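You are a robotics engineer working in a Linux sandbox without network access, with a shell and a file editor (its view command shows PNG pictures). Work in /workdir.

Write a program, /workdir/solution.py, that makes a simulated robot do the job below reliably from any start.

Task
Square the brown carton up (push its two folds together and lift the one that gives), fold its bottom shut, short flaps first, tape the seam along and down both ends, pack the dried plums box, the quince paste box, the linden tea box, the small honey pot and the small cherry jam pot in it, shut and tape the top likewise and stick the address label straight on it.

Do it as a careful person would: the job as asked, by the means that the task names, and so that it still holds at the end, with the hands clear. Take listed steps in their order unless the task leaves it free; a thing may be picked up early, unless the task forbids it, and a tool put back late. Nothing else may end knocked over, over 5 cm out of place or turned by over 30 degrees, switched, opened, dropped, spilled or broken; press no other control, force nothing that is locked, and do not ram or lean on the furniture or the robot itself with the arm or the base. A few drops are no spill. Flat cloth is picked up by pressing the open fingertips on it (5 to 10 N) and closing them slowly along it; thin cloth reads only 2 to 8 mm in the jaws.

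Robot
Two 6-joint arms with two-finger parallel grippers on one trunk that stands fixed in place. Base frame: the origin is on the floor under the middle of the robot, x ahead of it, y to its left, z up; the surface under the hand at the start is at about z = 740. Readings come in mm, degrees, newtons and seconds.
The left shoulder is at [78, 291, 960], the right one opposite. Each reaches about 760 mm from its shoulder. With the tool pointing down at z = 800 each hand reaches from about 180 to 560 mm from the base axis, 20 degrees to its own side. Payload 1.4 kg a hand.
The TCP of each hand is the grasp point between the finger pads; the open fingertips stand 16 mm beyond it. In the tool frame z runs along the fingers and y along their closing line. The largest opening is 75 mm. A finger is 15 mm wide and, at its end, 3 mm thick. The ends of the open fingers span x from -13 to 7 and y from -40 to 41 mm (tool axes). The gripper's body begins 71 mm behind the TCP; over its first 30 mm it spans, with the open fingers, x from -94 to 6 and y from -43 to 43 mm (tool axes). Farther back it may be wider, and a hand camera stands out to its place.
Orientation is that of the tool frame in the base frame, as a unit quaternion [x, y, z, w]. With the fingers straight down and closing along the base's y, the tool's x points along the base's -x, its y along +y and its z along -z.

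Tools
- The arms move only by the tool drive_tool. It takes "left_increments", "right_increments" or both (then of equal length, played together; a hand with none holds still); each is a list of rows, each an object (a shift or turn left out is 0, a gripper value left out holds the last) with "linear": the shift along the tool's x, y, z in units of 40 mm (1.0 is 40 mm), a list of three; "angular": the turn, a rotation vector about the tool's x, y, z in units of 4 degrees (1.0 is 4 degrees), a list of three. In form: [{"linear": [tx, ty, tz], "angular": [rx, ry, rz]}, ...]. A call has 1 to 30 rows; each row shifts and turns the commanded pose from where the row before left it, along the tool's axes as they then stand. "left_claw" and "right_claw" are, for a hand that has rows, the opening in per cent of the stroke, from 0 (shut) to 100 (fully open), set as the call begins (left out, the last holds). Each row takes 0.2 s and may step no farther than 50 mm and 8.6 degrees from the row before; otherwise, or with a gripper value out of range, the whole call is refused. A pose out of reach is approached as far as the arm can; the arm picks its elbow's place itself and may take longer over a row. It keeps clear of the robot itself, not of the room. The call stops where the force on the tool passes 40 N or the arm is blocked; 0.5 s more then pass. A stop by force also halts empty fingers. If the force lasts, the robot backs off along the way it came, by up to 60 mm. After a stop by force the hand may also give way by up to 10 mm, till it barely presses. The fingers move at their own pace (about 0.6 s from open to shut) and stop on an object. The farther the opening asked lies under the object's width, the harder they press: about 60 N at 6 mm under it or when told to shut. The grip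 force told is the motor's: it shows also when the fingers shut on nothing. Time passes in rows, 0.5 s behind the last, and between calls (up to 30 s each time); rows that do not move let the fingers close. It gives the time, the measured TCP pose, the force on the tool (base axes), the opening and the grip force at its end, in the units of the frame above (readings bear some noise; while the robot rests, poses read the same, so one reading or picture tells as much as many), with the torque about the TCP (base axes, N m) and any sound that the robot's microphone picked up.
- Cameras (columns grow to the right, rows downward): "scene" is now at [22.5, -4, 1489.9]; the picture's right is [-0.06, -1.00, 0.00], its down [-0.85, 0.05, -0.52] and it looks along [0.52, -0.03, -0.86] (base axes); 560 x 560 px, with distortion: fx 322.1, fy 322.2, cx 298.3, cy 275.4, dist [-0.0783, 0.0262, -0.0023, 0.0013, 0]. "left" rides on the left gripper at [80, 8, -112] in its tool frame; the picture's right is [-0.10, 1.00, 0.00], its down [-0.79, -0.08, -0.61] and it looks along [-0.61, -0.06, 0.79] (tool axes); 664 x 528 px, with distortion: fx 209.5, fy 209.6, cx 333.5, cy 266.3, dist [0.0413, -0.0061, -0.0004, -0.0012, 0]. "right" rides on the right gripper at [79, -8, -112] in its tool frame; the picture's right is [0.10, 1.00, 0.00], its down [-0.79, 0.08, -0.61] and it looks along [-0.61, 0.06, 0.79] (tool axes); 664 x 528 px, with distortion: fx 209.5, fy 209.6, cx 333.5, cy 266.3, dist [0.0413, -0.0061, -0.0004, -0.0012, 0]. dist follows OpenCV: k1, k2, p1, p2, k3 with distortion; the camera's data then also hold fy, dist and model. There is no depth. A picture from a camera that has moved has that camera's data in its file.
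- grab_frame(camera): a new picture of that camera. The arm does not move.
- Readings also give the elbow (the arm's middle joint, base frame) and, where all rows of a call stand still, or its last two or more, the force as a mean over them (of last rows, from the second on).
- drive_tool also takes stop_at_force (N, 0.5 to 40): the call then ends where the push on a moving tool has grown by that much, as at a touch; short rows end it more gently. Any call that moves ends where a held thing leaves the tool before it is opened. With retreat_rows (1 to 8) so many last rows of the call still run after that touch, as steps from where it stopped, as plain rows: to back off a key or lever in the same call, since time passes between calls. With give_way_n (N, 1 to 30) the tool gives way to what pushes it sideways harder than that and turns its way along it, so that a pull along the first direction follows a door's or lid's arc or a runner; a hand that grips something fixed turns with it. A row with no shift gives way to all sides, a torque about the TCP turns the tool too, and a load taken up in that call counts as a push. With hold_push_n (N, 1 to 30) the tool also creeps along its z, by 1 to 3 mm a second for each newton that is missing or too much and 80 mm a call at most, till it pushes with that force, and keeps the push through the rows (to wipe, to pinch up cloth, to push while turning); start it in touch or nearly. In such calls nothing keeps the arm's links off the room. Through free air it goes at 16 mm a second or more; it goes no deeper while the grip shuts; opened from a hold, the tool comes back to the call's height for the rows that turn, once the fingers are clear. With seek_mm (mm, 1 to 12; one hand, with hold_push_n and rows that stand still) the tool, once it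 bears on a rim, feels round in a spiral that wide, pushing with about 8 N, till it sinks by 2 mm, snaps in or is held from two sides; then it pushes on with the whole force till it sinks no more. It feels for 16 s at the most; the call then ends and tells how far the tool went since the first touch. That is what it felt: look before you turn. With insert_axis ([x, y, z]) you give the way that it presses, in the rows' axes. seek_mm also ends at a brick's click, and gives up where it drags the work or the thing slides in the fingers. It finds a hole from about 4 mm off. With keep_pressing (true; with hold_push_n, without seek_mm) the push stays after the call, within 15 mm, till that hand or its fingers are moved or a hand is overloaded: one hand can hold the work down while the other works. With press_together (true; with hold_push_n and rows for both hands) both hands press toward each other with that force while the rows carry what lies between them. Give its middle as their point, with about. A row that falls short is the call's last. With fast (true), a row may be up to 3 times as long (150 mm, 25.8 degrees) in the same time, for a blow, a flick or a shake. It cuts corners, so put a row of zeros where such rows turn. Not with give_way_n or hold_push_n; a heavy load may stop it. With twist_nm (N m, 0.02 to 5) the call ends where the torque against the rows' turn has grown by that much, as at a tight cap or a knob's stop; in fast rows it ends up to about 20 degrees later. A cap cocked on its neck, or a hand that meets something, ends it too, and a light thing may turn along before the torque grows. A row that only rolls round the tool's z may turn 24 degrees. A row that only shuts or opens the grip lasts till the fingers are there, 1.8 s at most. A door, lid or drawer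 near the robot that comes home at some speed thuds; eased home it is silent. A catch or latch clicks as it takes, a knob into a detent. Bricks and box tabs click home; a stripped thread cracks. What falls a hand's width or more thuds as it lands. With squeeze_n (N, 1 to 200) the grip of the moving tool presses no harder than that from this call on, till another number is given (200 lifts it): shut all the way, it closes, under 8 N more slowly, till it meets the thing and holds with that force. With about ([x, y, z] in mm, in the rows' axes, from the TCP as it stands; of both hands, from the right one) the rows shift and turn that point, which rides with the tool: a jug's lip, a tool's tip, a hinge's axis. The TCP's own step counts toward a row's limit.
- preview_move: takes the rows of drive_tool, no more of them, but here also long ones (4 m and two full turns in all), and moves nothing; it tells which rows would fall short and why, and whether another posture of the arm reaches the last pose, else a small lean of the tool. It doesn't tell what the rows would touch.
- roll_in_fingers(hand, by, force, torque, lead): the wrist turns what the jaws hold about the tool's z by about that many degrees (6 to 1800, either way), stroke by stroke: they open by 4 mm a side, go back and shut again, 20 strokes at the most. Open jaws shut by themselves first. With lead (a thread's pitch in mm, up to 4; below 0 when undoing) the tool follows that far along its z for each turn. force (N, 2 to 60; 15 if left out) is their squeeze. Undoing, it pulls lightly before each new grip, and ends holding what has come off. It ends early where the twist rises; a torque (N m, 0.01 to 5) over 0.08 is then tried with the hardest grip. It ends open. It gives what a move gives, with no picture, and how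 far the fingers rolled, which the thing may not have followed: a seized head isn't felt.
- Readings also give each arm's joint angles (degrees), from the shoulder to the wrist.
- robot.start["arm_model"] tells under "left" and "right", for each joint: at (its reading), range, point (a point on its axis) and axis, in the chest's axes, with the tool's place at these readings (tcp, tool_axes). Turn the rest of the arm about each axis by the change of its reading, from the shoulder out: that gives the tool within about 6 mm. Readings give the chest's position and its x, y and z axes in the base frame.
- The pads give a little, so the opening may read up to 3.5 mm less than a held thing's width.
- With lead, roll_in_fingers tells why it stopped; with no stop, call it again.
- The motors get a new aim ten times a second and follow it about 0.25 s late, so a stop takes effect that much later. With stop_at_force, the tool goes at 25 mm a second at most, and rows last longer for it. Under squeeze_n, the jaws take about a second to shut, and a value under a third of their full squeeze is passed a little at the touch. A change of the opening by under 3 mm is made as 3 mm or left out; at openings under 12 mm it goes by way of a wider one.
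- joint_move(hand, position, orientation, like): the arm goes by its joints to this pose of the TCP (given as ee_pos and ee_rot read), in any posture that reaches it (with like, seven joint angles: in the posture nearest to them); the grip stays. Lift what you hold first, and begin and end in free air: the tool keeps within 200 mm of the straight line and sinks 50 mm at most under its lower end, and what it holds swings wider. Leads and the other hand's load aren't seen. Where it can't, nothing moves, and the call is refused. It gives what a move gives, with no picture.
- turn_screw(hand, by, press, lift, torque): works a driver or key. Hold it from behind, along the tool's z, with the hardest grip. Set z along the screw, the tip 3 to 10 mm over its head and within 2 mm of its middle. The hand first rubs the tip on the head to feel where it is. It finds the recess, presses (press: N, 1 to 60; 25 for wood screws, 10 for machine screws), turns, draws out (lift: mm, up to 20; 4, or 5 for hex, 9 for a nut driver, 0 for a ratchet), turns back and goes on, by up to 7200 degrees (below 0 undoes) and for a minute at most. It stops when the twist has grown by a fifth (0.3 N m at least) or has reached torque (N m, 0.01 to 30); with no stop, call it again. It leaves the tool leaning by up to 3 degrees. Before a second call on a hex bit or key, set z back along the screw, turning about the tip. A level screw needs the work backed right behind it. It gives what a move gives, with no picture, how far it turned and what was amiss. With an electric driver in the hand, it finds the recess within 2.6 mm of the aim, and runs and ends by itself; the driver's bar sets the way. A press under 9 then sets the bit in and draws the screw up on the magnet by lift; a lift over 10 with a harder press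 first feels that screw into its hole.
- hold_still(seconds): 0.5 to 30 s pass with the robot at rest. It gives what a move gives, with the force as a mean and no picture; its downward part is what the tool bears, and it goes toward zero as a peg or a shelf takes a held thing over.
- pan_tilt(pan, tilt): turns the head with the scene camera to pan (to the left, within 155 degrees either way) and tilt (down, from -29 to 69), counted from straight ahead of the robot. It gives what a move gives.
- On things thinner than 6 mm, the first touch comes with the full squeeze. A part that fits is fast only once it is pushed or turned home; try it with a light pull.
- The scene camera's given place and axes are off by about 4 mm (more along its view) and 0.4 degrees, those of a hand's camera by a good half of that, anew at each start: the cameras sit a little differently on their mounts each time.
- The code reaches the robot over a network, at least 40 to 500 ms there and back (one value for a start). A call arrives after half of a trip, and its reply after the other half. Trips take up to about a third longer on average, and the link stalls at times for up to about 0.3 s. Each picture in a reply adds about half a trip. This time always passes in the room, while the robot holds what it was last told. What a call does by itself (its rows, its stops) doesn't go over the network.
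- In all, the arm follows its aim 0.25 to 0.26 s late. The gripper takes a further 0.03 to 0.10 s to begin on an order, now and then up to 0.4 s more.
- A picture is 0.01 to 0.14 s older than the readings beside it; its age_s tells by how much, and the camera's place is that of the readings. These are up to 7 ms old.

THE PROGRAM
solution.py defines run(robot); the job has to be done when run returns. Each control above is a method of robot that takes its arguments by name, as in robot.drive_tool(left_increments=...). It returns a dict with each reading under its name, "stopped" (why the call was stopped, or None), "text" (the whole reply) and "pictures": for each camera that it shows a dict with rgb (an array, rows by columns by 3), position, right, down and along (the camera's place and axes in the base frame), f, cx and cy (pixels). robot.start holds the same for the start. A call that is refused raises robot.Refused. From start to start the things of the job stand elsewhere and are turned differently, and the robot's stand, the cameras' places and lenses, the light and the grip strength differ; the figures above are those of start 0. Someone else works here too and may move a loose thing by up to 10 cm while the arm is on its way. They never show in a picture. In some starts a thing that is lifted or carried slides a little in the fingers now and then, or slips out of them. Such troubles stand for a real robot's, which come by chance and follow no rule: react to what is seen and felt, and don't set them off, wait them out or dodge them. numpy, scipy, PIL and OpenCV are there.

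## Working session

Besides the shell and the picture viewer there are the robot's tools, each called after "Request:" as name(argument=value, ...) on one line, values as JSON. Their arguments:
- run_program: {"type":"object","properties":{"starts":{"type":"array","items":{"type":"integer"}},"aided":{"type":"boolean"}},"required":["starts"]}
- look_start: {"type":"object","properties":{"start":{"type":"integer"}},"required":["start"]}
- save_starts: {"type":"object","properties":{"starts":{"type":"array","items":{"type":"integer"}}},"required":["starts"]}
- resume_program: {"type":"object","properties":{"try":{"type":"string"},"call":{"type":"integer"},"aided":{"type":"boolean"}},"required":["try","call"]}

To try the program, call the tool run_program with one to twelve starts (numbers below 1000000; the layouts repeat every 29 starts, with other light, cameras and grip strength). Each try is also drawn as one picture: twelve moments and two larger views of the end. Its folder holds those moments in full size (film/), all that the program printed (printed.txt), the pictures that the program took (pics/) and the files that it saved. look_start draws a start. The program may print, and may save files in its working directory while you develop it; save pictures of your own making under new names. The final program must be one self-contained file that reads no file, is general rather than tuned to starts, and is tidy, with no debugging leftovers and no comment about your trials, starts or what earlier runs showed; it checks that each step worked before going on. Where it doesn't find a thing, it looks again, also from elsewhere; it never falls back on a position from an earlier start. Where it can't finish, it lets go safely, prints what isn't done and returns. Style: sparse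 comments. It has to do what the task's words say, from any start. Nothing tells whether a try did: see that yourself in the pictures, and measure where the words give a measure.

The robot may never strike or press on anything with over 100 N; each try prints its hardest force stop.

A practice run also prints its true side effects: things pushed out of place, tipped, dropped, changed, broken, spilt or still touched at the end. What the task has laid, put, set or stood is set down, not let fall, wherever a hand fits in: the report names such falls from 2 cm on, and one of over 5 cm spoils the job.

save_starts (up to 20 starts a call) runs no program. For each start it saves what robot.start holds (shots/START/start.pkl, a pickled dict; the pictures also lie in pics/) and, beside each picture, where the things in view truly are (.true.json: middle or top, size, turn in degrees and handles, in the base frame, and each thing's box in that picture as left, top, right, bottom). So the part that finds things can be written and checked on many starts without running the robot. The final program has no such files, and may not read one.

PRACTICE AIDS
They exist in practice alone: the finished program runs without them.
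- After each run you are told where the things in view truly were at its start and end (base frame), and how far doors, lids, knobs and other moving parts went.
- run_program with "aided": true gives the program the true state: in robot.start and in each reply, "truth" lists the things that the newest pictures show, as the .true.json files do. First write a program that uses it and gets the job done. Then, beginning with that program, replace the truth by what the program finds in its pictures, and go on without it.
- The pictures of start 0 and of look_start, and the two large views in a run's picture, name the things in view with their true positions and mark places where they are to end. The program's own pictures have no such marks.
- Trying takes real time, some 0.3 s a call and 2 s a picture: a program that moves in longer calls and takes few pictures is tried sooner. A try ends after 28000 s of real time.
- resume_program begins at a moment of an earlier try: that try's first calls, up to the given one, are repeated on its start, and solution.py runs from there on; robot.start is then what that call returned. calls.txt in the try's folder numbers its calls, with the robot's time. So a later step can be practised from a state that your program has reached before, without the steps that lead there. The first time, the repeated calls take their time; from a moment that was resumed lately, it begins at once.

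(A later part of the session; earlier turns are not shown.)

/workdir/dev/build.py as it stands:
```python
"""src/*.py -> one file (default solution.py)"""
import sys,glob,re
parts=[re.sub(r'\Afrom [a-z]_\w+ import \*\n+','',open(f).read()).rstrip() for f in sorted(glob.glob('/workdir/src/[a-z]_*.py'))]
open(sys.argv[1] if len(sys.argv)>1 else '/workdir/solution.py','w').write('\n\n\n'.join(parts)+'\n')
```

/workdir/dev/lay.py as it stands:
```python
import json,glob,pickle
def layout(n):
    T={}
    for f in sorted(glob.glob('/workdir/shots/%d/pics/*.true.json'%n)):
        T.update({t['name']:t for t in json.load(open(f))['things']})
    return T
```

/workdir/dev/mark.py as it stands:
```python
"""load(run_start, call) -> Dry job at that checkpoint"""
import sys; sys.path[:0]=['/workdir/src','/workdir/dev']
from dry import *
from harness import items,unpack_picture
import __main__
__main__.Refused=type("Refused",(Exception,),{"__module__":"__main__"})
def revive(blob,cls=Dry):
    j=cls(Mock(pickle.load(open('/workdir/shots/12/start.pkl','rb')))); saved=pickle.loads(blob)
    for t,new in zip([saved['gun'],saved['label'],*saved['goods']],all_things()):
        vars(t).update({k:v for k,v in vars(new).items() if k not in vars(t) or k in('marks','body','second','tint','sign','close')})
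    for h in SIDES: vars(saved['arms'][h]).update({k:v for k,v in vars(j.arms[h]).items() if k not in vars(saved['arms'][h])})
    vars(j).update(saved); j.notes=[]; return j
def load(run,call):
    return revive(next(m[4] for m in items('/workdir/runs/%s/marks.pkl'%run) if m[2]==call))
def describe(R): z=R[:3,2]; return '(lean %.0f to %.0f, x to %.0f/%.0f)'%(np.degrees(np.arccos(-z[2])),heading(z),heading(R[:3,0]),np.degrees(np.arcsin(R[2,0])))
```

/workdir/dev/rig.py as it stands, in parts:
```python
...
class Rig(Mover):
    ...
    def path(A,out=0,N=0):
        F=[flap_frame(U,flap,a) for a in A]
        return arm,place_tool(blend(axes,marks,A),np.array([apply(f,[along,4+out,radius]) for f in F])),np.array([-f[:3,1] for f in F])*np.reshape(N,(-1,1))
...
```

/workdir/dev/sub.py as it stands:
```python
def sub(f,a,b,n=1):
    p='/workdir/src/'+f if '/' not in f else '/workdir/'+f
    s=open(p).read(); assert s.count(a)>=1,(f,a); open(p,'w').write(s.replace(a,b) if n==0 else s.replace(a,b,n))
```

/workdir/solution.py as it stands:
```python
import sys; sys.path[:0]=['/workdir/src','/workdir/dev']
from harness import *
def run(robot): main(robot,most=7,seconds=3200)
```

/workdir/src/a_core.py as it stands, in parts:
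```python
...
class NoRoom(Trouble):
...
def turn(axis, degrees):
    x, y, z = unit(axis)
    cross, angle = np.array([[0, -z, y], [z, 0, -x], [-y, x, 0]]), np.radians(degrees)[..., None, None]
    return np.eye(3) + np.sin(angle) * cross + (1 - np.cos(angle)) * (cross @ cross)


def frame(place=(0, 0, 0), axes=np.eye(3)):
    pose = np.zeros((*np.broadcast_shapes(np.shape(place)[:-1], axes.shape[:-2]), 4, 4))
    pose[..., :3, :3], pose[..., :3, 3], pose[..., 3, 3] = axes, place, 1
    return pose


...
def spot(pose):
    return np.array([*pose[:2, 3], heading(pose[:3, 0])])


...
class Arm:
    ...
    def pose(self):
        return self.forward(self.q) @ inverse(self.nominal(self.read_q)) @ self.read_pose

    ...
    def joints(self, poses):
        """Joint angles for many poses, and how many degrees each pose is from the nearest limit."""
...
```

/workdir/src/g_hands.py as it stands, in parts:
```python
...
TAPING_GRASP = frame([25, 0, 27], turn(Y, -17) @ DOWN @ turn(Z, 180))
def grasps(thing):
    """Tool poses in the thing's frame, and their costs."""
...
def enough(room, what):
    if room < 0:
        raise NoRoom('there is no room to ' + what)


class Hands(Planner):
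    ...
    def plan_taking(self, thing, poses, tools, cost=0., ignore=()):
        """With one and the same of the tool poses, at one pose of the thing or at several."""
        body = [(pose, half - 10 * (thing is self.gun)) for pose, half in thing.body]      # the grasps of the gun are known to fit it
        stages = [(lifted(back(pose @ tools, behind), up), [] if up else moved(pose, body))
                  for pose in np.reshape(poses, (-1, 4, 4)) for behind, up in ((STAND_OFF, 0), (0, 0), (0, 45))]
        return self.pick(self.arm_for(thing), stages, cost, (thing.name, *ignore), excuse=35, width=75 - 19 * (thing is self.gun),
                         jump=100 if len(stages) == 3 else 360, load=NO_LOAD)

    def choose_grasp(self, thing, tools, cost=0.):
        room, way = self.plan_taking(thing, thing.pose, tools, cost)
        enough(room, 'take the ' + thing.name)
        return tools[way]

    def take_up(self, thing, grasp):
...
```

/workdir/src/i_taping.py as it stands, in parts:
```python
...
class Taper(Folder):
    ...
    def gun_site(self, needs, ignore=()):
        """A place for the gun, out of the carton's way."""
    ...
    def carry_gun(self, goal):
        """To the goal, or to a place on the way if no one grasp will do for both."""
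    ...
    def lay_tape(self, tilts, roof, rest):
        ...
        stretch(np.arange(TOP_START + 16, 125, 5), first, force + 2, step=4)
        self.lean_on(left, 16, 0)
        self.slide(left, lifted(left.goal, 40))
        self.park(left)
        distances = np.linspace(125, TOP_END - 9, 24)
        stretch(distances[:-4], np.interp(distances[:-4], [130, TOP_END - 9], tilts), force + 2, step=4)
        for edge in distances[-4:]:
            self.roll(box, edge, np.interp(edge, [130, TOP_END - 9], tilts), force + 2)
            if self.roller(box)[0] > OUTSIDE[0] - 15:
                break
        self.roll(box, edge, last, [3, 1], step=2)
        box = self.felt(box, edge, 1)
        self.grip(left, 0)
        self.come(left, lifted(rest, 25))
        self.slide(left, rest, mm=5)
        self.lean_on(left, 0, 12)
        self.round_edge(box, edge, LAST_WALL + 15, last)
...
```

```bash
cd /workdir && export OMP_NUM_THREADS=1 OPENBLAS_NUM_THREADS=1 && cat > /tmp/g400.py <<'EOF'
import sys; sys.path[:0]=['/workdir/src','/workdir/dev']
from mark import *
j=load('111_start400',1109)
g=j.gun
tools,cost=grasps(g)
print(j.plan_taking(g,g.pose,tools,cost), j.plan_taking(g,g.pose,TAPING_GRASP))
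print(j.right.joints(g.pose@tools)[1].round(1))
for roll in (0,-5,-8,-12,-16):
  for yaw in (0,-8,8,-15,15):
    t=frame([0,0,29])@frame(axes=turn(Z,yaw)@turn(X,roll))@frame([0,0,-29])@tools
    r,w=j.plan_taking(g,g.pose,t,cost)
    print(roll,yaw,round(r,1),w)
EOF
timeout 200 python3 /tmp/g400.py 2>&1 | tail -70 | cut -c1-300; grep -n "def confirm" -A32 src/e_eyes.py; grep -n "def hold" -A14 src/a_core.py
```

```text
(np.float64(-15.086280888710993), np.int64(3)) (np.float64(-19.408888975599687), np.int64(0))
[-10.9 -12.8  -9.4  -8.2 -15.3 -18.3 -21.8 -10.6 -12.4  -9.3  -8.3 -14.8 -17.6 -20.9 -10.4 -12.   -9.3  -8.5 -14.2 -17.  -20.1 -10.3 -11.7  -9.3  -8.7 -13.8 -16.3 -19.3 -11.6]
0 0 -15.1 3
0 -8 4.9 3
0 8 -26.8 0
0 -15 16.1 3
0 15 -30.6 5
-5 0 -2.6 3
-5 -8 15.4 3
-5 8 -15.7 0
-5 -15 17.2 2
-5 15 -19.4 4
-8 0 9.2 3
-8 -8 19.6 3
-8 8 -9.6 0
-8 -15 22.0 3
-8 15 -13.1 4
-12 0 16.6 3
-12 -8 18.7 0
-12 8 6.4 0
-12 -15 22.0 3
-12 15 -0.6 4
-16 0 18.9 0
-16 -8 18.6 1
-16 8 15.6 1
-16 -15 18.9 0
-16 15 13.1 5
214:    def confirm(self, arm, thing):
215-        """A last look with the hand that is about to take the thing."""
216-        view, here, (tint, shape), turns = self.look(arm.side), spot(thing.pose), thing.close, .1 if thing.round else 6
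217-        low = thing is self.gun and view.pose[2, 3] < TABLE + 120
218-        shape = shape[:1] if low else shape      # the gun's hub does not show from low down
219-        _, *guess = search(view, shape, tint, here[:2], 15, 3, here[2] + np.array([-turns, 0, turns]))
220-        values, share = fit([view], lambda v: moved(stand(*v), shape), [*guess, TABLE], [6, 6, turns, 2.5], tint, (10, 6, 4, 4), near=4 if low else 1.5, step=4)
221-        if share > (.35 if thing.round else .55):
222-            self.place(thing, stand(*values))
223-        elif thing.doubted is None or np.linalg.norm(thing.doubted - thing.pose[:2, 3]) > 10:
224-            thing.doubted = thing.pose[:2, 3]
225-            raise Trouble('the %s is not where it was' % thing.name)
226-
227-    def locate(self, model, guesses, spread, tint='card'):
228-        """The values of a model of the carton, x, y and yaw first, that fit the picture best. The first guess is the likeliest."""
229-        def refine(view, values):
230-            for inner, reaches in (False, (12, 8, 5)), (True, (5, 3, 2)):
231-                values, share = fit([view], model, values, spread, tint, reaches, inner=inner, worth=80)
232-            return misses(view, model(values), tint), share, values
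233-
234-        def finder(view):
235-            for middle, turns in [(guesses[0][:2], 42)] + [(patch[1], 91) for patch in patches(view, tint, 15000, TABLE + 40, self.tabletop(view, 100))[:1]]:
236-                fits = []
237-                for guess in np.array(guesses, float):
238-                    found = refine(view, guess)
239-                    if found[1] < .75:
240-                        shape = moved(inverse(stand(*guess[:3])), model(guess))
241-                        _, *place = search(view, shape, tint, np.array(middle), 132, 12, guess[2] + np.arange(-turns, turns + 1, 7))
242-                        found = max(found, refine(view, np.r_[place, guess[3:]]), key=lambda f: f[1])
243-                    if found[1] > .55 and box_distance(np.r_[found[2][:2], TABLE, 0], *self.table) < 20:
244-                        fits.append((found[0] + 6 * bool(fits), found[2]))
245-                if fits:
246-                    return min(fits, key=lambda f: f[0])[1]
173:    def hold(self, thing, grasp=np.eye(4)):
174-        """Notes what the hand holds; grasp is the tool's pose in the thing's frame."""
175-        self.thing, self.grasp, self.weight, self.middle, self.load = thing, grasp, 0., np.zeros(3), NO_LOAD
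176-        if thing:
177-            self.weight, self.middle, self.load = thing.weight, apply(inverse(grasp), thing.middle), filling(moved(inverse(grasp), thing.body))
178-
179-    @contextmanager
180-    def as_if(self, thing=None, grasp=None, **state):
181-        saved = dict(vars(self))
182-        if thing:
183-            self.hold(thing, grasp)
184-        vars(self).update(state)
185-        try:
186-            yield
187-        finally:
```

```bash
cd /workdir && export OMP_NUM_THREADS=1 OPENBLAS_NUM_THREADS=1 && cat > /tmp/e.py <<'EOF'
import sys; sys.path[:0]=['/workdir/dev']
from sub import sub
sub('g_hands.py', """        room, way = self.plan_taking(thing, thing.pose, tools, cost)
        enough(room, 'take the ' + thing.name)
        return tools[way]
""", """        for roll in (0, -8, -14, 14) if thing is self.gun else [0]:      # at the limit of its reach the hand has to come in aslant
            rolled = frame(Z * 29, turn(X, roll)) @ frame(-Z * 29) @ tools
            room, way = self.plan_taking(thing, thing.pose, rolled, cost)
            if room >= 0:
                return rolled[way]
        raise NoRoom('there is no room to take the ' + thing.name)
""")
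sub('i_taping.py', "OUTSIDE[0] - 15:", "OUTSIDE[0] - 20.5:")
EOF
python3 /tmp/e.py; cat > /tmp/g400.py <<'EOF'
import sys; sys.path[:0]=['/workdir/src','/workdir/dev']
from mark import *
import time
j=load('111_start400',1109)
g=j.gun; t=time.time()
for k in range(3):
    print(k, spot(g.pose), j.plan_taking(g,g.pose,TAPING_GRASP)[0])
    if j.plan_taking(g,g.pose,TAPING_GRASP)[0]>=1: break
    g.set_aside = j.gun_site([j.choose_grasp(g, *grasps(g)), TAPING_GRASP]); print('site',spot(g.set_aside))
    j.carry_gun(g.set_aside); print(time.time()-t, j.notes[-3:])
EOF
timeout 200 python3 /tmp/g400.py 2>&1 | tail -20 | cut -c1-300
```

```text
0 [ 494.  -678.7   33.2] -19.408888975599687
site [ 245. -610.   20.]
1.0269794464111328 ['put [ 335. -595.    0.]']
1 [ 335. -595.    0.] -13.641983386385967
site [ 260. -640.   20.]
1.6133902072906494 ['put [ 335. -595.    0.]', 'put [ 260. -640.   20.]']
2 [ 260. -640.   20.] 22.0
```

```bash
cd /workdir && export OMP_NUM_THREADS=1 OPENBLAS_NUM_THREADS=1 && timeout 280 python3 dev/dry.py 3 23 2>&1 | tail -8 | cut -c1-250; python3 dev/build.py && cp -r src old/src_112 && cp solution.py old/solution_112.py && python3 -c "import solution; print('ok')" && grep -n "open(\|pickle\|truth\|print(" solution.py; wc solution.py; head -30 solution.py
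```

```text
23 (23): ok sim 1602s cpu 71s calls 488
3 (3): ok sim 1576s cpu 84s calls 478
  stick the label on                        162s cpu    6s  drag [420. -45. 126.]; r=17; ! take_label left address label 1; label [ -0. -33.]
ok
2466:                print('%.0f s: starting over to %s (%s).' % (self.reply['time'], name, reason))
2502:            print('Not done: %s (%s).' % (name, trouble))
2504:                print('Not done: %s.' % later)
2506:    print('Done.' if job.label_askew < 5 else 'Not done: the label is stuck on, but %.0f degrees askew.' % job.label_askew)
  2506  16952 136667 solution.py
"""Squares up a flat carton, folds and tapes its bottom, packs it, folds and tapes its top, and labels it.

Lengths are in mm, angles in degrees and forces in newtons; poses are 4 x 4 matrices in the base frame.
"""
import itertools
import re
from contextlib import contextmanager, suppress
from functools import lru_cache, partial

import cv2
import numpy as np
from scipy import ndimage
from scipy.spatial.transform import Rotation, Slerp

TABLE = 740.0
X, Y, Z = np.eye(3)
SIDES = ('left', 'right')
SIGN = {'left': 1, 'right': -1}
JOINTS = [0, 1, 3, 4, 5, 6]
STIFFNESS = np.array([80., 80, 80, 10, 10, 10])          # N m per radian
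UPPER_ARM, FOREARM, HAND_LINK, ELBOW_KINK = 264., 252.2, 74., 13.76
WRIST = np.array([-44., 0, -166.3])                      # where the last two joint axes meet, in the tool frame
DEADBAND = np.array([.22, .9, .72, .7, .8, .58])         # degrees that friction holds a joint back
MOST_BIAS = np.array([2., 2.5, 2.5, 7, 7, 6])
MOST_LEAD = 11                                           # degrees; beyond it a resting arm counts as blocked
LINK_BALLS, NO_LOAD = 17, np.zeros((0, 4))


class Trouble(Exception):
    pass
```

Request:
run_program(starts=[410,411,412,413,414,415,416,417,418,419,420,421], aided=false)

```text
start 410: the program ran to its end; ended at 2228 s after 1141 calls; force stops 0; side effects: none; picture: runs/112_start410/film.png
truly, at the start (base frame, mm): brown carton middle [359.0, 86.0, 742.0], turned -60.0 degrees; dried plums box middle [343.0, 301.0, 758.0], turned -89.0 degrees; brown carton inside top [320.0, 64.0, 818.0], turned -60.0 degrees; quince paste box middle [321.0, 521.0, 754.0], turned 31.0 degrees; linden tea box middle [479.0, 465.0, 760.0], turned -162.0 degrees; small honey pot middle [449.0, -499.0, 761.0], turned -13.0 degrees; small cherry jam pot middle [556.0, -445.0, 761.0], turned 42.0 degrees; address label middle [428.0, 308.0, 815.0], turned -87.0 degrees; brown carton front bottom flap middle [282.0, 42.0, 742.0], turned to 0.0 degrees (shut 90.0, open 0.0); brown carton left bottom flap middle [268.0, 74.0, 748.0], turned to 0.0 degrees (shut 90.0, open 0.0); brown carton back bottom flap middle [356.0, -88.0, 751.0], turned to 0.0 degrees (shut 90.0, open 0.0); brown carton left wall middle [341.0, 117.0, 748.0], turned to 2.0 degrees (shut 90.0, open 0.0); brown carton back wall middle [433.0, -44.0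, 751.0], turned to 178.0 degrees (shut 90.0, open 0.0); brown carton front top flap middle [436.0, 130.0, 742.0], turned to 0.0 degrees (shut 90.0, open 0.0); brown carton left top flap middle [415.0, 159.0, 748.0], turned to 0.0 degrees (shut 90.0, open 0.0); brown carton back top flap middle [510.0, 0.0, 751.0], turned to 0.0 degrees (shut 90.0, open 0.0)
truly, at the end (base frame, mm): address label middle [440.0, -57.0, 845.0], turned -149.0 degrees
truly, parts that move: brown carton front bottom flap turns from 90 (shut) to 0 (open) degrees: 0 at the start, -0.2 to 90.3 on the way, 90.1 at the end; brown carton left bottom flap turns from 90 (shut) to 0 (open) degrees: 0 at the start, 0 to 144.8 on the way, 89.8 at the end; brown carton back bottom flap turns from 90 (shut) to 0 (open) degrees: 0 at the start, -15.9 to 90.3 on the way, 90 at the end; brown carton left wall turns from 90 (shut) to 0 (open) degrees: 2 at the start, 2 to 135 on the way, 89.4 at the end; brown carton back wall turns from 90 (shut) to 0 (open) degrees: 178 at the start, 45 to 178 on the way, 90.6 at the end; brown carton front top flap turns from 90 (shut) to 0 (open) degrees: 0 at the start, -1.7 to 90.3 on the way, 90.1 at the end; brown carton left top flap turns from 90 (shut) to 0 (open) degrees: 0 at the start, 0 to 138.5 on the way, 89.9 at the end; brown carton back top flap turns from 90 (shut) to 0 (open) degrees: 0 at the start, -0.7 to 90.3 on the way, 90.2 at the end
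Done.

start 411: the program ran to its end; ended at 2513 s after 1461 calls; force stops 0; side effects: none; picture: runs/112_start411/film.png
truly, at the start (base frame, mm): brown carton middle [498.0, 47.0, 742.0], turned -92.0 degrees; dried plums box middle [448.0, 500.0, 758.0], turned -7.0 degrees; brown carton inside top [453.0, 49.0, 818.0], turned -92.0 degrees; quince paste box middle [471.0, 289.0, 754.0], turned 47.0 degrees; linden tea box middle [710.0, 478.0, 760.0], turned 44.0 degrees; small honey pot middle [500.0, -443.0, 761.0], turned 52.0 degrees; small cherry jam pot middle [714.0, -96.0, 761.0], turned -95.0 degrees; address label middle [587.0, 280.0, 815.0], turned -95.0 degrees; brown carton right bottom flap middle [408.0, -135.0, 744.0], turned to -0.0 degrees (shut 90.0, open 0.0); brown carton back bottom flap middle [405.0, -100.0, 751.0], turned to 0.0 degrees (shut 90.0, open 0.0); red tape gun middle [614.0, -301.0, 769.0], turned -2.0 degrees; brown carton back wall middle [494.0, -102.0, 751.0], turned to 178.0 degrees (shut 90.0, open 0.0)
truly, at the end (base frame, mm): address label middle [523.0, -98.0, 845.0], turned -132.0 degrees
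truly, parts that move: brown carton right bottom flap turns from 90 (shut) to 0 (open) degrees: -0 at the start, -0 to 144 on the way, 89.7 at the end; brown carton back bottom flap turns from 90 (shut) to 0 (open) degrees: 0 at the start, -16.1 to 90.3 on the way, 90 at the end; brown carton back wall turns from 90 (shut) to 0 (open) degrees: 178 at the start, 45.4 to 178 on the way, 90.6 at the end; brown carton left bottom flap turns from 90 (shut) to 0 (open) degrees: 0 at the start, 0 to 145.2 on the way, 89.7 at the end; brown carton front bottom flap turns from 90 (shut) to 0 (open) degrees: 0 at the start, -1.5 to 90.3 on the way, 90 at the end; brown carton left wall turns from 90 (shut) to 0 (open) degrees: 2 at the start, 2 to 134.6 on the way, 89.4 at the end; brown carton left top flap turns from 90 (shut) to 0 (open) degrees: 0 at the start, -0.2 to 139.6 on the way, 90 at the end; brown carton front top flap turns from 90 (shut) to 0 (open) degrees: 0 at the start, -13.7 to 90.3 on the way, 90.3 at the end
1057 s: starting over to tape the bottom (the roller has left the carton).
1767 s: starting over to fold the short flaps of the top (the short flaps are caught).
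Done.

start 412: the program ran to its end; ended at 2204 s after 1274 calls; force stops 0; side effects: none; picture: runs/112_start412/film.png
truly, at the start (base frame, mm): brown carton middle [463.0, 11.0, 742.0], turned -97.0 degrees; dried plums box middle [415.0, 216.0, 758.0], turned 133.0 degrees; brown carton inside top [419.0, 16.0, 818.0], turned -97.0 degrees; quince paste box middle [590.0, 430.0, 754.0], turned 40.0 degrees; linden tea box middle [691.0, 184.0, 760.0], turned 124.0 degrees; small honey pot middle [400.0, -522.0, 761.0], turned 72.0 degrees; small cherry jam pot middle [490.0, -545.0, 761.0], turned 7.0 degrees; address label middle [524.0, 295.0, 815.0], turned -102.0 degrees; red tape gun middle [520.0, -357.0, 769.0], turned 13.0 degrees; brown carton right bottom flap middle [355.0, -162.0, 744.0], turned to -0.0 degrees (shut 90.0, open 0.0); brown carton right wall middle [440.0, -173.0, 744.0], turned to 2.0 degrees (shut 90.0, open 0.0); label feeder middle [550.0, 290.0, 777.0], turned -102.0 degrees; brown carton right top flap middle [524.0, -184.0, 744.0], turned to -0.0 degrees (shut 90.0, open 0.0); brown carton back bottom flap middle [356.0, -127.0, 751.0], turned to 0.0 degrees (shut 90.0, open 0.0); brown carton back wall middle [444.0, -138.0, 751.0], turned to 178.0 degrees (shut 90.0, open 0.0)
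truly, at the end (base frame, mm): address label middle [483.0, -58.0, 845.0], turned -150.0 degrees
truly, parts that move: brown carton right bottom flap turns from 90 (shut) to 0 (open) degrees: -0 at the start, -0 to 138 on the way, 89.7 at the end; brown carton right wall turns from 90 (shut) to 0 (open) degrees: 2 at the start, 2 to 135 on the way, 89.6 at the end; brown carton right top flap turns from 90 (shut) to 0 (open) degrees: -0 at the start, -0 to 107.8 on the way, 89.9 at the end; brown carton back bottom flap turns from 90 (shut) to 0 (open) degrees: 0 at the start, -15.3 to 90.3 on the way, 90 at the end; brown carton back wall turns from 90 (shut) to 0 (open) degrees: 178 at the start, 45 to 178 on the way, 90.4 at the end; brown carton left bottom flap turns from 90 (shut) to 0 (open) degrees: 0 at the start, 0 to 144 on the way, 89.7 at the end; brown carton front bottom flap turns from 90 (shut) to 0 (open) degrees: 0 at the start, -0.3 to 90.3 on the way, 90.1 at the end; brown carton left wall turns from 90 (shut) to 0 (open) degrees: 2 at the start, 2 to 135 on the way, 89.6 at the end
169 s: starting over to move the dried plums box out of the way (the dried plums box is not where it was).
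346 s: starting over to move the linden tea box out of the way (the linden tea box is not where it was).
Done.

start 413: the program ran to its end; ended at 2339 s after 1156 calls; force stops 0; side effects: none; picture: runs/112_start413/film.png
truly, at the start (base frame, mm): brown carton middle [351.0, 68.0, 742.0], turned -97.0 degrees; dried plums box middle [375.0, 251.0, 758.0], turned 65.0 degrees; brown carton inside top [307.0, 73.0, 818.0], turned -97.0 degrees; quince paste box middle [270.0, 281.0, 754.0], turned 139.0 degrees; linden tea box middle [383.0, 431.0, 760.0], turned -27.0 degrees; small honey pot middle [368.0, -474.0, 761.0], turned 165.0 degrees; small cherry jam pot middle [499.0, -382.0, 761.0], turned 121.0 degrees; address label middle [504.0, 270.0, 815.0], turned -93.0 degrees; red tape gun middle [439.0, -263.0, 769.0], turned 0.0 degrees; brown carton right wall middle [330.0, -116.0, 744.0], turned to 2.0 degrees (shut 90.0, open 0.0); brown carton right bottom flap middle [246.0, -106.0, 744.0], turned to -0.0 degrees (shut 90.0, open 0.0); brown carton right top flap middle [415.0, -125.0, 744.0], turned to -0.0 degrees (shut 90.0, open 0.0); brown carton back wall middle [334.0, -81.0, 751.0], turned to 178.0 degrees (shut 90.0, open 0.0); brown carton back bottom flap middle [246.0, -70.0, 751.0], turned to 0.0 degrees (shut 90.0, open 0.0); brown carton back top flap middle [423.0, -91.0, 751.0], turned to 0.0 degrees (shut 90.0, open 0.0); label feeder middle [530.0, 268.0, 777.0], turned -93.0 degrees
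truly, at the end (base frame, mm): brown carton middle [532.0, 29.0, 792.0], turned -53.0 degrees; address label middle [496.0, -4.0, 845.0], turned -143.0 degrees
truly, parts that move: brown carton right wall turns from 90 (shut) to 0 (open) degrees: 2 at the start, 2 to 133.4 on the way, 89.7 at the end; brown carton right bottom flap turns from 90 (shut) to 0 (open) degrees: -0 at the start, -0 to 140.2 on the way, 89.8 at the end; brown carton right top flap turns from 90 (shut) to 0 (open) degrees: -0 at the start, -0 to 107.8 on the way, 89.9 at the end; brown carton back wall turns from 90 (shut) to 0 (open) degrees: 178 at the start, 46.6 to 178 on the way, 90.3 at the end; brown carton back bottom flap turns from 90 (shut) to 0 (open) degrees: 0 at the start, -15.8 to 90.3 on the way, 90 at the end; brown carton back top flap turns from 90 (shut) to 0 (open) degrees: 0 at the start, -0.1 to 90.3 on the way, 90.1 at the end; brown carton left top flap turns from 90 (shut) to 0 (open) degrees: 0 at the start, 0 to 132.8 on the way, 89.9 at the end; brown carton front top flap turns from 90 (shut) to 0 (open) degrees: 0 at the start, -1.8 to 90.3 on the way, 90.2 at the end
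1366 s: starting over to pack the cherry jam pot (the cherry jam pot is not in the hand).
Done.

start 414: the program ran to its end; ended at 2260 s after 1273 calls; force stops 0; side effects: none; picture: runs/112_start414/film.png
truly, at the start (base frame, mm): brown carton middle [546.0, 109.0, 742.0], turned -117.0 degrees; dried plums box middle [476.0, 333.0, 758.0], turned 145.0 degrees; brown carton inside top [506.0, 129.0, 818.0], turned -117.0 degrees; quince paste box middle [468.0, 520.0, 754.0], turned -143.0 degrees; linden tea box middle [659.0, 579.0, 760.0], turned 60.0 degrees; small honey pot middle [516.0, -415.0, 761.0], turned -100.0 degrees; small cherry jam pot middle [607.0, -409.0, 761.0], turned 112.0 degrees; address label middle [614.0, 339.0, 815.0], turned -82.0 degrees; brown carton right bottom flap middle [387.0, -18.0, 744.0], turned to -0.0 degrees (shut 90.0, open 0.0); brown carton back bottom flap middle [399.0, 15.0, 751.0], turned to 0.0 degrees (shut 90.0, open 0.0); brown carton back wall middle [479.0, -25.0, 751.0], turned to 178.0 degrees (shut 90.0, open 0.0); brown carton front bottom flap middle [467.0, 149.0, 742.0], turned to 0.0 degrees (shut 90.0, open 0.0); brown carton back top flap middle [558.0, -65.0, 751.0], turned to 0.0 degrees (shut 90.0, open 0.0); brown carton left bottom flap middle [486.0, 178.0, 748.0], turned to 0.0 degrees (shut 90.0, open 0.0); brown carton left wall middle [562.0, 140.0, 748.0], turned to 2.0 degrees (shut 90.0, open 0.0); brown carton front top flap middle [625.0, 69.0, 742.0], turned to 0.0 degrees (shut 90.0, open 0.0)
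truly, at the end (base frame, mm): address label middle [523.0, -54.0, 845.0], turned -157.0 degrees
truly, parts that move: brown carton right bottom flap turns from 90 (shut) to 0 (open) degrees: -0 at the start, -0 to 144 on the way, 89.7 at the end; brown carton back bottom flap turns from 90 (shut) to 0 (open) degrees: 0 at the start, -15.9 to 90.3 on the way, 90 at the end; brown carton back wall turns from 90 (shut) to 0 (open) degrees: 178 at the start, 45 to 178 on the way, 90.4 at the end; brown carton front bottom flap turns from 90 (shut) to 0 (open) degrees: 0 at the start, 0 to 90.3 on the way, 90.1 at the end; brown carton back top flap turns from 90 (shut) to 0 (open) degrees: 0 at the start, 0 to 90.3 on the way, 90.1 at the end; brown carton left bottom flap turns from 90 (shut) to 0 (open) degrees: 0 at the start, 0 to 144.5 on the way, 89.7 at the end; brown carton left wall turns from 90 (shut) to 0 (open) degrees: 2 at the start, 2 to 130.8 on the way, 89.6 at the end; brown carton front top flap turns from 90 (shut) to 0 (open) degrees: 0 at the start, -1.4 to 90.3 on the way, 90.2 at the end
220 s: starting over to move the linden tea box out of the way (the linden tea box is not where it was).
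1719 s: starting over to fold a long flap of the top (an arm fell short of its path).
Done.

start 415: the program ran to its end; ended at 2351 s after 1187 calls; force stops 0; side effects: none; picture: runs/112_start415/film.png
truly, at the start (base frame, mm): brown carton middle [434.0, 42.0, 742.0], turned -89.0 degrees; dried plums box middle [336.0, 253.0, 758.0], turned -143.0 degrees; brown carton inside top [389.0, 41.0, 818.0], turned -89.0 degrees; quince paste box middle [405.0, 446.0, 754.0], turned 116.0 degrees; linden tea box middle [638.0, 394.0, 760.0], turned -62.0 degrees; small honey pot middle [524.0, -448.0, 761.0], turned -157.0 degrees; small cherry jam pot middle [409.0, -434.0, 761.0], turned 140.0 degrees; address label middle [537.0, 247.0, 815.0], turned -76.0 degrees; red tape gun middle [482.0, -301.0, 769.0], turned 4.0 degrees; brown carton right bottom flap middle [353.0, -145.0, 744.0], turned to -0.0 degrees (shut 90.0, open 0.0); brown carton back bottom flap middle [348.0, -110.0, 751.0], turned to 0.0 degrees (shut 90.0, open 0.0); brown carton right wall middle [438.0, -143.0, 744.0], turned to 2.0 degrees (shut 90.0, open 0.0); brown carton back wall middle [437.0, -108.0, 751.0], turned to 178.0 degrees (shut 90.0, open 0.0)
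truly, at the end (base frame, mm): address label middle [488.0, -40.0, 845.0], turned -143.0 degrees
truly, parts that move: brown carton right bottom flap turns from 90 (shut) to 0 (open) degrees: -0 at the start, -0 to 139.8 on the way, 89.8 at the end; brown carton back bottom flap turns from 90 (shut) to 0 (open) degrees: 0 at the start, -19.4 to 90.3 on the way, 90 at the end; brown carton right wall turns from 90 (shut) to 0 (open) degrees: 2 at the start, 2 to 135 on the way, 89.6 at the end; brown carton back wall turns from 90 (shut) to 0 (open) degrees: 178 at the start, 45 to 178 on the way, 90.4 at the end; brown carton left wall turns from 90 (shut) to 0 (open) degrees: 2 at the start, 2 to 135 on the way, 89.6 at the end; brown carton front top flap turns from 90 (shut) to 0 (open) degrees: 0 at the start, -17.5 to 90.3 on the way, 90.2 at the end; brown carton back top flap turns from 90 (shut) to 0 (open) degrees: 0 at the start, -22.7 to 90.3 on the way, 90.1 at the end; brown carton left top flap turns from 90 (shut) to 0 (open) degrees: 0 at the start, -0.8 to 103.3 on the way, 89.9 at the end
1504 s: starting over to fold the short flaps of the top (a short flap has stayed up).
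Done.

start 416: the program ran to its end; ended at 2069 s after 1095 calls; force stops 0; side effects: none; picture: runs/112_start416/film.png
truly, at the start (base frame, mm): brown carton middle [435.0, -42.0, 742.0], turned -72.0 degrees; dried plums box middle [318.0, 258.0, 758.0], turned 110.0 degrees; brown carton inside top [392.0, -56.0, 818.0], turned -72.0 degrees; quince paste box middle [392.0, 409.0, 754.0], turned 172.0 degrees; linden tea box middle [596.0, 84.0, 760.0], turned -118.0 degrees; small honey pot middle [398.0, -514.0, 761.0], turned 162.0 degrees; small cherry jam pot middle [587.0, -544.0, 761.0], turned 79.0 degrees; address label middle [432.0, 249.0, 815.0], turned -59.0 degrees; label feeder middle [454.0, 263.0, 777.0], turned -59.0 degrees; red tape gun middle [427.0, -371.0, 769.0], turned -5.0 degrees; brown carton right bottom flap middle [413.0, -244.0, 744.0], turned to -0.0 degrees (shut 90.0, open 0.0); brown carton back bottom flap middle [398.0, -212.0, 751.0], turned to 0.0 degrees (shut 90.0, open 0.0)
truly, at the end (base frame, mm): address label middle [489.0, -50.0, 845.0], turned -148.0 degrees
truly, parts that move: brown carton right bottom flap turns from 90 (shut) to 0 (open) degrees: -0 at the start, -0 to 136.6 on the way, 89.8 at the end; brown carton back bottom flap turns from 90 (shut) to 0 (open) degrees: 0 at the start, -15.4 to 90.3 on the way, 90 at the end; brown carton left wall turns from 90 (shut) to 0 (open) degrees: 2 at the start, 2 to 135 on the way, 89.4 at the end; brown carton left top flap turns from 90 (shut) to 0 (open) degrees: 0 at the start, 0 to 138.4 on the way, 89.9 at the end; brown carton left bottom flap turns from 90 (shut) to 0 (open) degrees: 0 at the start, 0 to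 145 on the way, 89.7 at the end; brown carton front top flap turns from 90 (shut) to 0 (open) degrees: 0 at the start, -1.9 to 90.3 on the way, 90.2 at the end; brown carton front bottom flap turns from 90 (shut) to 0 (open) degrees: 0 at the start, 0 to 90.3 on the way, 90.1 at the end; brown carton back wall turns from 90 (shut) to 0 (open) degrees: 178 at the start, 45 to 178 on the way, 90.6 at the end
Done.

start 417: the program ran to its end; ended at 1920 s after 1084 calls; force stops 0; side effects: none; picture: runs/112_start417/film.png
truly, at the start (base frame, mm): dried plums box middle [468.0, 407.0, 758.0], turned 172.0 degrees; brown carton inside top [409.0, -43.0, 818.0], turned 5.0 degrees; quince paste box middle [368.0, 446.0, 754.0], turned -112.0 degrees; linden tea box middle [331.0, 278.0, 760.0], turned -173.0 degrees; small honey pot middle [305.0, -484.0, 761.0], turned -55.0 degrees; small cherry jam pot middle [598.0, -526.0, 761.0], turned -42.0 degrees; address label middle [526.0, 226.0, 815.0], turned -83.0 degrees; red tape gun middle [467.0, -266.0, 769.0], turned 13.0 degrees; label feeder middle [552.0, 230.0, 777.0], turned -83.0 degrees
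truly, at the end (base frame, mm): address label middle [452.0, -10.0, 845.0], turned -143.0 degrees
truly, parts that move: brown carton back top flap turns from 90 (shut) to 0 (open) degrees: 0 at the start, 0 to 90.3 on the way, 90.2 at the end; brown carton right top flap turns from 90 (shut) to 0 (open) degrees: -0 at the start, -0 to 107.9 on the way, 89.9 at the end; brown carton back wall turns from 90 (shut) to 0 (open) degrees: 178 at the start, 45 to 178 on the way, 90.3 at the end; brown carton front top flap turns from 90 (shut) to 0 (open) degrees: 0 at the start, -0.4 to 90.3 on the way, 90.2 at the end; brown carton left top flap turns from 90 (shut) to 0 (open) degrees: 0 at the start, 0 to 137.7 on the way, 89.9 at the end; brown carton left wall turns from 90 (shut) to 0 (open) degrees: 2 at the start, 2 to 135 on the way, 89.7 at the end; brown carton back bottom flap turns from 90 (shut) to 0 (open) degrees: 0 at the start, -15.2 to 90.3 on the way, 90 at the end; brown carton right bottom flap turns from 90 (shut) to 0 (open) degrees: -0 at the start, -0.1 to 139.5 on the way, 89.8 at the end
Done.

start 418: the program ran to its end; ended at 2089 s after 1089 calls; force stops 0; side effects: none; picture: runs/112_start418/film.png
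truly, at the start (base frame, mm): brown carton middle [440.0, 25.0, 742.0], turned -90.0 degrees; dried plums box middle [327.0, 244.0, 758.0], turned 77.0 degrees; brown carton inside top [395.0, 25.0, 818.0], turned -90.0 degrees; quince paste box middle [357.0, 420.0, 754.0], turned -6.0 degrees; linden tea box middle [530.0, 435.0, 760.0], turned -176.0 degrees; small honey pot middle [483.0, -488.0, 761.0], turned 82.0 degrees; small cherry jam pot middle [563.0, -473.0, 761.0], turned 130.0 degrees; address label middle [550.0, 240.0, 815.0], turned -90.0 degrees; red tape gun middle [455.0, -341.0, 769.0], turned 2.0 degrees; brown carton right bottom flap middle [355.0, -160.0, 744.0], turned to -0.0 degrees (shut 90.0, open 0.0); brown carton back bottom flap middle [351.0, -125.0, 751.0], turned to 0.0 degrees (shut 90.0, open 0.0); brown carton right wall middle [440.0, -160.0, 744.0], turned to 2.0 degrees (shut 90.0, open 0.0); brown carton back wall middle [440.0, -125.0, 751.0], turned to 178.0 degrees (shut 90.0, open 0.0)
truly, at the end (base frame, mm): address label middle [517.0, -97.0, 845.0], turned -131.0 degrees
truly, parts that move: brown carton right bottom flap turns from 90 (shut) to 0 (open) degrees: -0 at the start, -0 to 139.6 on the way, 89.9 at the end; brown carton back bottom flap turns from 90 (shut) to 0 (open) degrees: 0 at the start, -16.4 to 90.3 on the way, 90 at the end; brown carton right wall turns from 90 (shut) to 0 (open) degrees: 2 at the start, 2 to 135 on the way, 89.7 at the end; brown carton back wall turns from 90 (shut) to 0 (open) degrees: 178 at the start, 45 to 178 on the way, 90.3 at the end; brown carton left bottom flap turns from 90 (shut) to 0 (open) degrees: 0 at the start, 0 to 144.6 on the way, 89.7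 at the end; brown carton left wall turns from 90 (shut) to 0 (open) degrees: 2 at the start, 2 to 135 on the way, 89.7 at the end; brown carton front bottom flap turns from 90 (shut) to 0 (open) degrees: 0 at the start, 0 to 90.3 on the way, 90.2 at the end; brown carton left top flap turns from 90 (shut) to 0 (open) degrees: 0 at the start, 0 to 137.4 on the way, 90 at the end
1274 s: starting over to pack the cherry jam pot (stopped in row 4 (right hand): the held thing left the tool; the commanded pose is now the measured one).
Done.

start 419: the program ran to its end; ended at 2454 s after 1394 calls; force stops 0; side effects: none; picture: runs/112_start419/film.png
truly, at the start (base frame, mm): brown carton middle [315.0, 115.0, 742.0], turned -6.0 degrees; dried plums box middle [590.0, 415.0, 758.0], turned 67.0 degrees; brown carton inside top [310.0, 71.0, 818.0], turned -6.0 degrees; quince paste box middle [294.0, 310.0, 754.0], turned -41.0 degrees; linden tea box middle [307.0, 414.0, 760.0], turned 170.0 degrees; small honey pot middle [464.0, -412.0, 761.0], turned -76.0 degrees; small cherry jam pot middle [349.0, -470.0, 761.0], turned -148.0 degrees; address label middle [427.0, 347.0, 815.0], turned -117.0 degrees; brown carton left top flap middle [289.0, 203.0, 748.0], turned to 0.0 degrees (shut 90.0, open 0.0); brown carton front top flap middle [324.0, 203.0, 742.0], turned to 0.0 degrees (shut 90.0, open 0.0); label feeder middle [450.0, 336.0, 777.0], turned -117.0 degrees; brown carton left wall middle [280.0, 119.0, 748.0], turned to 2.0 degrees (shut 90.0, open 0.0); red tape gun middle [354.0, -221.0, 769.0], turned 6.0 degrees; brown carton back top flap middle [473.0, 187.0, 751.0], turned to 0.0 degrees (shut 90.0, open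 0.0); brown carton left bottom flap middle [271.0, 34.0, 748.0], turned to 0.0 degrees (shut 90.0, open 0.0); brown carton back wall middle [464.0, 99.0, 751.0], turned to 178.0 degrees (shut 90.0, open 0.0)
truly, at the end (base frame, mm): address label middle [452.0, 24.0, 845.0], turned -164.0 degrees
truly, parts that move: brown carton left top flap turns from 90 (shut) to 0 (open) degrees: 0 at the start, 0 to 134.6 on the way, 89.7 at the end; brown carton front top flap turns from 90 (shut) to 0 (open) degrees: 0 at the start, -2.1 to 90.3 on the way, 90 at the end; brown carton left wall turns from 90 (shut) to 0 (open) degrees: 2 at the start, 2 to 135 on the way, 89.6 at the end; brown carton back top flap turns from 90 (shut) to 0 (open) degrees: 0 at the start, -1 to 90.3 on the way, 90 at the end; brown carton left bottom flap turns from 90 (shut) to 0 (open) degrees: 0 at the start, 0 to 140 on the way, 89.7 at the end; brown carton back wall turns from 90 (shut) to 0 (open) degrees: 178 at the start, 45 to 178 on the way, 90.4 at the end; brown carton front bottom flap turns from 90 (shut) to 0 (open) degrees: 0 at the start, -0.6 to 90.3 on the way, 90 at the end; brown carton back bottom flap turns from 90 (shut) to 0 (open) degrees: 0 at the start, -17.2 to 90.3 on the way, 90 at the end
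706 s: starting over to tape the bottom (there is no room to work on the carton).
1978 s: starting over to tape the top (an arm fell short of its path).
2023 s: starting over to tape the top (there is no room to work on the carton).
Done.

start 420: the program ran to its end; ended at 2107 s after 1201 calls; force stops 0; side effects: none; picture: runs/112_start420/film.png
truly, at the start (base frame, mm): brown carton middle [466.0, 81.0, 742.0], turned -87.0 degrees; dried plums box middle [504.0, 276.0, 758.0], turned 36.0 degrees; brown carton inside top [422.0, 78.0, 818.0], turned -87.0 degrees; quince paste box middle [524.0, 457.0, 754.0], turned 22.0 degrees; linden tea box middle [657.0, 101.0, 760.0], turned -60.0 degrees; small honey pot middle [433.0, -446.0, 761.0], turned 65.0 degrees; small cherry jam pot middle [647.0, -485.0, 761.0], turned 167.0 degrees; address label middle [611.0, 290.0, 815.0], turned -86.0 degrees; brown carton back bottom flap middle [384.0, -73.0, 751.0], turned to 0.0 degrees (shut 90.0, open 0.0); brown carton back wall middle [473.0, -69.0, 751.0], turned to 178.0 degrees (shut 90.0, open 0.0); brown carton front bottom flap middle [377.0, 76.0, 742.0], turned to 0.0 degrees (shut 90.0, open 0.0); red tape gun middle [491.0, -248.0, 769.0], turned 2.0 degrees; brown carton left bottom flap middle [380.0, 112.0, 748.0], turned to 0.0 degrees (shut 90.0, open 0.0); brown carton back top flap middle [562.0, -65.0, 751.0], turned to 0.0 degrees (shut 90.0, open 0.0); brown carton left wall middle [464.0, 116.0, 748.0], turned to 2.0 degrees (shut 90.0, open 0.0); brown carton front top flap middle [555.0, 85.0, 742.0], turned to 0.0 degrees (shut 90.0, open 0.0)
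truly, at the end (base frame, mm): address label middle [476.0, -14.0, 845.0], turned -155.0 degrees
truly, parts that move: brown carton back bottom flap turns from 90 (shut) to 0 (open) degrees: 0 at the start, -14.7 to 90.3 on the way, 90 at the end; brown carton back wall turns from 90 (shut) to 0 (open) degrees: 178 at the start, 45 to 178 on the way, 90.4 at the end; brown carton front bottom flap turns from 90 (shut) to 0 (open) degrees: 0 at the start, -0.7 to 90.3 on the way, 90.1 at the end; brown carton left bottom flap turns from 90 (shut) to 0 (open) degrees: 0 at the start, 0 to 144.9 on the way, 89.7 at the end; brown carton back top flap turns from 90 (shut) to 0 (open) degrees: 0 at the start, -21.3 to 90.3 on the way, 90.1 at the end; brown carton left wall turns from 90 (shut) to 0 (open) degrees: 2 at the start, 2 to 135 on the way, 89.6 at the end; brown carton front top flap turns from 90 (shut) to 0 (open) degrees: 0 at the start, -1.2 to 90.3 on the way, 90.2 at the end; brown carton left top flap turns from 90 (shut) to 0 (open) degrees: 0 at the start, 0 to 130.1 on the way, 89.9 at the end
220 s: starting over to move the cherry jam pot out of the way (the cherry jam pot is not where it was).
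Done.

start 421: the program ran to its end; ended at 2182 s after 1162 calls; force stops 0; side effects: none; picture: runs/112_start421/film.png
truly, at the start (base frame, mm): brown carton middle [474.0, 156.0, 742.0], turned -77.0 degrees; dried plums box middle [389.0, 380.0, 758.0], turned -169.0 degrees; brown carton inside top [430.0, 146.0, 818.0], turned -77.0 degrees; quince paste box middle [501.0, 403.0, 754.0], turned -19.0 degrees; linden tea box middle [629.0, 479.0, 760.0], turned -46.0 degrees; small honey pot middle [547.0, -460.0, 761.0], turned 87.0 degrees; small cherry jam pot middle [535.0, -361.0, 761.0], turned 109.0 degrees; address label middle [614.0, 323.0, 815.0], turned -78.0 degrees; brown carton back bottom flap middle [421.0, -10.0, 751.0], turned to 0.0 degrees (shut 90.0, open 0.0); brown carton front bottom flap middle [387.0, 136.0, 742.0], turned to 0.0 degrees (shut 90.0, open 0.0); brown carton left bottom flap middle [383.0, 171.0, 748.0], turned to 0.0 degrees (shut 90.0, open 0.0); brown carton back wall middle [507.0, 9.0, 751.0], turned to 178.0 degrees (shut 90.0, open 0.0); brown carton left wall middle [466.0, 190.0, 748.0], turned to 2.0 degrees (shut 90.0, open 0.0); red tape gun middle [484.0, -238.0, 769.0], turned 0.0 degrees; brown carton back top flap middle [594.0, 29.0, 751.0], turned to 0.0 degrees (shut 90.0, open 0.0); brown carton front top flap middle [560.0, 175.0, 742.0], turned to 0.0 degrees (shut 90.0, open 0.0)
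truly, at the end (base frame, mm): address label middle [470.0, 5.0, 845.0], turned -154.0 degrees
truly, parts that move: brown carton back bottom flap turns from 90 (shut) to 0 (open) degrees: 0 at the start, -14.9 to 90.3 on the way, 90 at the end; brown carton front bottom flap turns from 90 (shut) to 0 (open) degrees: 0 at the start, -2.7 to 90.3 on the way, 90 at the end; brown carton left bottom flap turns from 90 (shut) to 0 (open) degrees: 0 at the start, 0 to 144.6 on the way, 89.7 at the end; brown carton back wall turns from 90 (shut) to 0 (open) degrees: 178 at the start, 45.6 to 178 on the way, 90.4 at the end; brown carton left wall turns from 90 (shut) to 0 (open) degrees: 2 at the start, 2 to 134.4 on the way, 89.6 at the end; brown carton back top flap turns from 90 (shut) to 0 (open) degrees: 0 at the start, -23.2 to 90.3 on the way, 90.1 at the end; brown carton front top flap turns from 90 (shut) to 0 (open) degrees: 0 at the start, -1.6 to 90.3 on the way, 90.2 at the end; brown carton left top flap turns from 90 (shut) to 0 (open) degrees: 0 at the start, -0.6 to 137.1 on the way, 89.9 at the end
Done.
```

```bash
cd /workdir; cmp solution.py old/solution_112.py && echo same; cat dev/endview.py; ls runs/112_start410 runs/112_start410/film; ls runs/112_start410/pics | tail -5
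```

```text
same
"""rectified top of the finished carton from the film's last frame: python3 dev/endview.py RUN"""
import sys,glob,json,os; sys.path[:0]=['/workdir/src','/workdir/dev']
from j_job import *
np.set_printoptions(precision=1,suppress=True)
def last_view(d):
    js=sorted(glob.glob(d+'/pics/*_scene.json'),key=lambda f:int(os.path.basename(f).split('_')[0]))[-1]
    p=json.load(open(js)); p=p.get('camera',p); p['rgb']=cv2.resize(cv2.imread(sorted(glob.glob(d+'/film/*.png'))[-1])[:,120:520,::-1],(560,560),interpolation=cv2.INTER_CUBIC)
    p.setdefault('f',p.get('fx')); return View(p,camera_pose(p)),p
def box_in(v):
    best=[]
    for _,m,_ in patches(v,'card',9000,TABLE+60,v.cover([cuboid([300,-300,TABLE],[680,250,TABLE+1])]))[:2]:
        shape=solid(frame(Z*ON_BOTTOM)); shape=moved(frame(-Z*TABLE),shape)
        _,*g=search(v,shape,'card',m,60,6,range(90,170,4))
        best.append(fit([v],lambda x:solid(stand(*x[:3],ON_BOTTOM)),g,[20,20,8],'card',(8,5,3,2),worth=80))
    return max(best,key=lambda b:b[1])
if __name__=='__main__':
    tiles=[]
    for d in sorted(glob.glob('/workdir/runs/%s_start*'%sys.argv[1])):
        v,p=last_view(d); x,s=box_in(v); B=stand(*x,ON_BOTTOM); site=B@frame([0,-33,OUTSIDE[2]],turn(Z,180))
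        l,ls=fit([v],lambda u:[block(site@stand(*u,0),[114,76,.4])],np.zeros(3),[12,12,8],'white',(10,6,4,3,2),step=4)
        print(d[-3:],'box',x,'%.2f'%s,'label',l,'%.2f'%ls,'label heading',round(wrap(x[2]+l[2]-90,180)-180*(wrap(x[2]+l[2]-90,180)>0),1))
        img=p['rgb'].astype(np.float32)
        top=v.at(img,apply(B,grid(np.arange(150,-150,-1.),np.arange(-100,100,1.),OUTSIDE[2])).swapaxes(0,1),0)
        c=v.project(B[:3,3]).astype(int); crop=cv2.resize(img[c[1]-60:c[1]+60,c[0]-75:c[0]+75],(300,240),interpolation=cv2.INTER_CUBIC)
        t=np.clip(np.vstack([top,crop])*1.25,0,255).astype(np.uint8)[:,:,::-1].copy(); cv2.putText(t,d.split('start')[1],(4,16),0,.55,(0,255,255),2); tiles.append(t)
    while len(tiles)%4: tiles.append(tiles[0]*0)
    cv2.imwrite('/workdir/dev/m.png',np.vstack([np.hstack(tiles[i:i+4]) for i in range(0,len(tiles),4)]))
runs/112_start410:
calls.txt
film
film.png
pics
printed.txt
solution.py

runs/112_start410/film:
00_0s.png
01_97s.png
02_230s.png
03_483s.png
04_644s.png
05_869s.png
06_1220s.png
07_1368s.png
08_1567s.png
09_1762s.png
10_2030s.png
11_2228s.png
964_right.png
974_right.json
974_right.png
993_right.json
993_right.png
```

```bash
cd /workdir && export OMP_NUM_THREADS=1 OPENBLAS_NUM_THREADS=1 && timeout 400 python3 dev/endview.py 112 2>&1 | tail -30
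```

```text
410 box [461.  -34.9 122.1] 0.94 label [-0.2  9.9  7. ] 0.06 label heading -140.9
411 box [ 495.4 -119.6  138.4] 0.69 label [ 2.1  6.5 -0.2] 0.97 label heading -131.8
412 box [463.5 -72.5 120. ] 0.96 label [ 3.3 -2.4  0.6] 0.97 label heading -149.4
413 box [475.5 -21.6 127.4] 0.93 label [ 3.9 -5.  -0.8] 0.97 label heading -143.4
414 box [492.6 -73.  114.5] 0.73 label [ 0.2 -0.6 -0.7] 0.97 label heading -156.2
415 box [464.2 -55.6 127.5] 0.85 label [ 2.2 -2.7 -1. ] 0.97 label heading -143.6
416 box [452.2 -63.1 122.7] 0.75 label [ 4.  -1.9 -0.5] 0.96 label heading -147.8
417 box [437.8 -23.1 127.8] 0.98 label [ 0.8 -7.7 -0.2] 0.97 label heading -142.4
418 box [ 499.5 -116.3  138.8] 0.84 label [2.1 5.6 0.3] 0.97 label heading -130.9
419 box [425.9  14.2 105. ] 0.93 label [ 4.5 -2.2  0.9] 0.97 label heading -164.1
420 box [436.3 -19.5 114.5] 0.93 label [ 4.1 -4.2  0.5] 0.97 label heading -155.0
421 box [435.3  -6.1 115.2] 0.95 label [ 3.4 -3.2  0.6] 0.97 label heading -154.1
```

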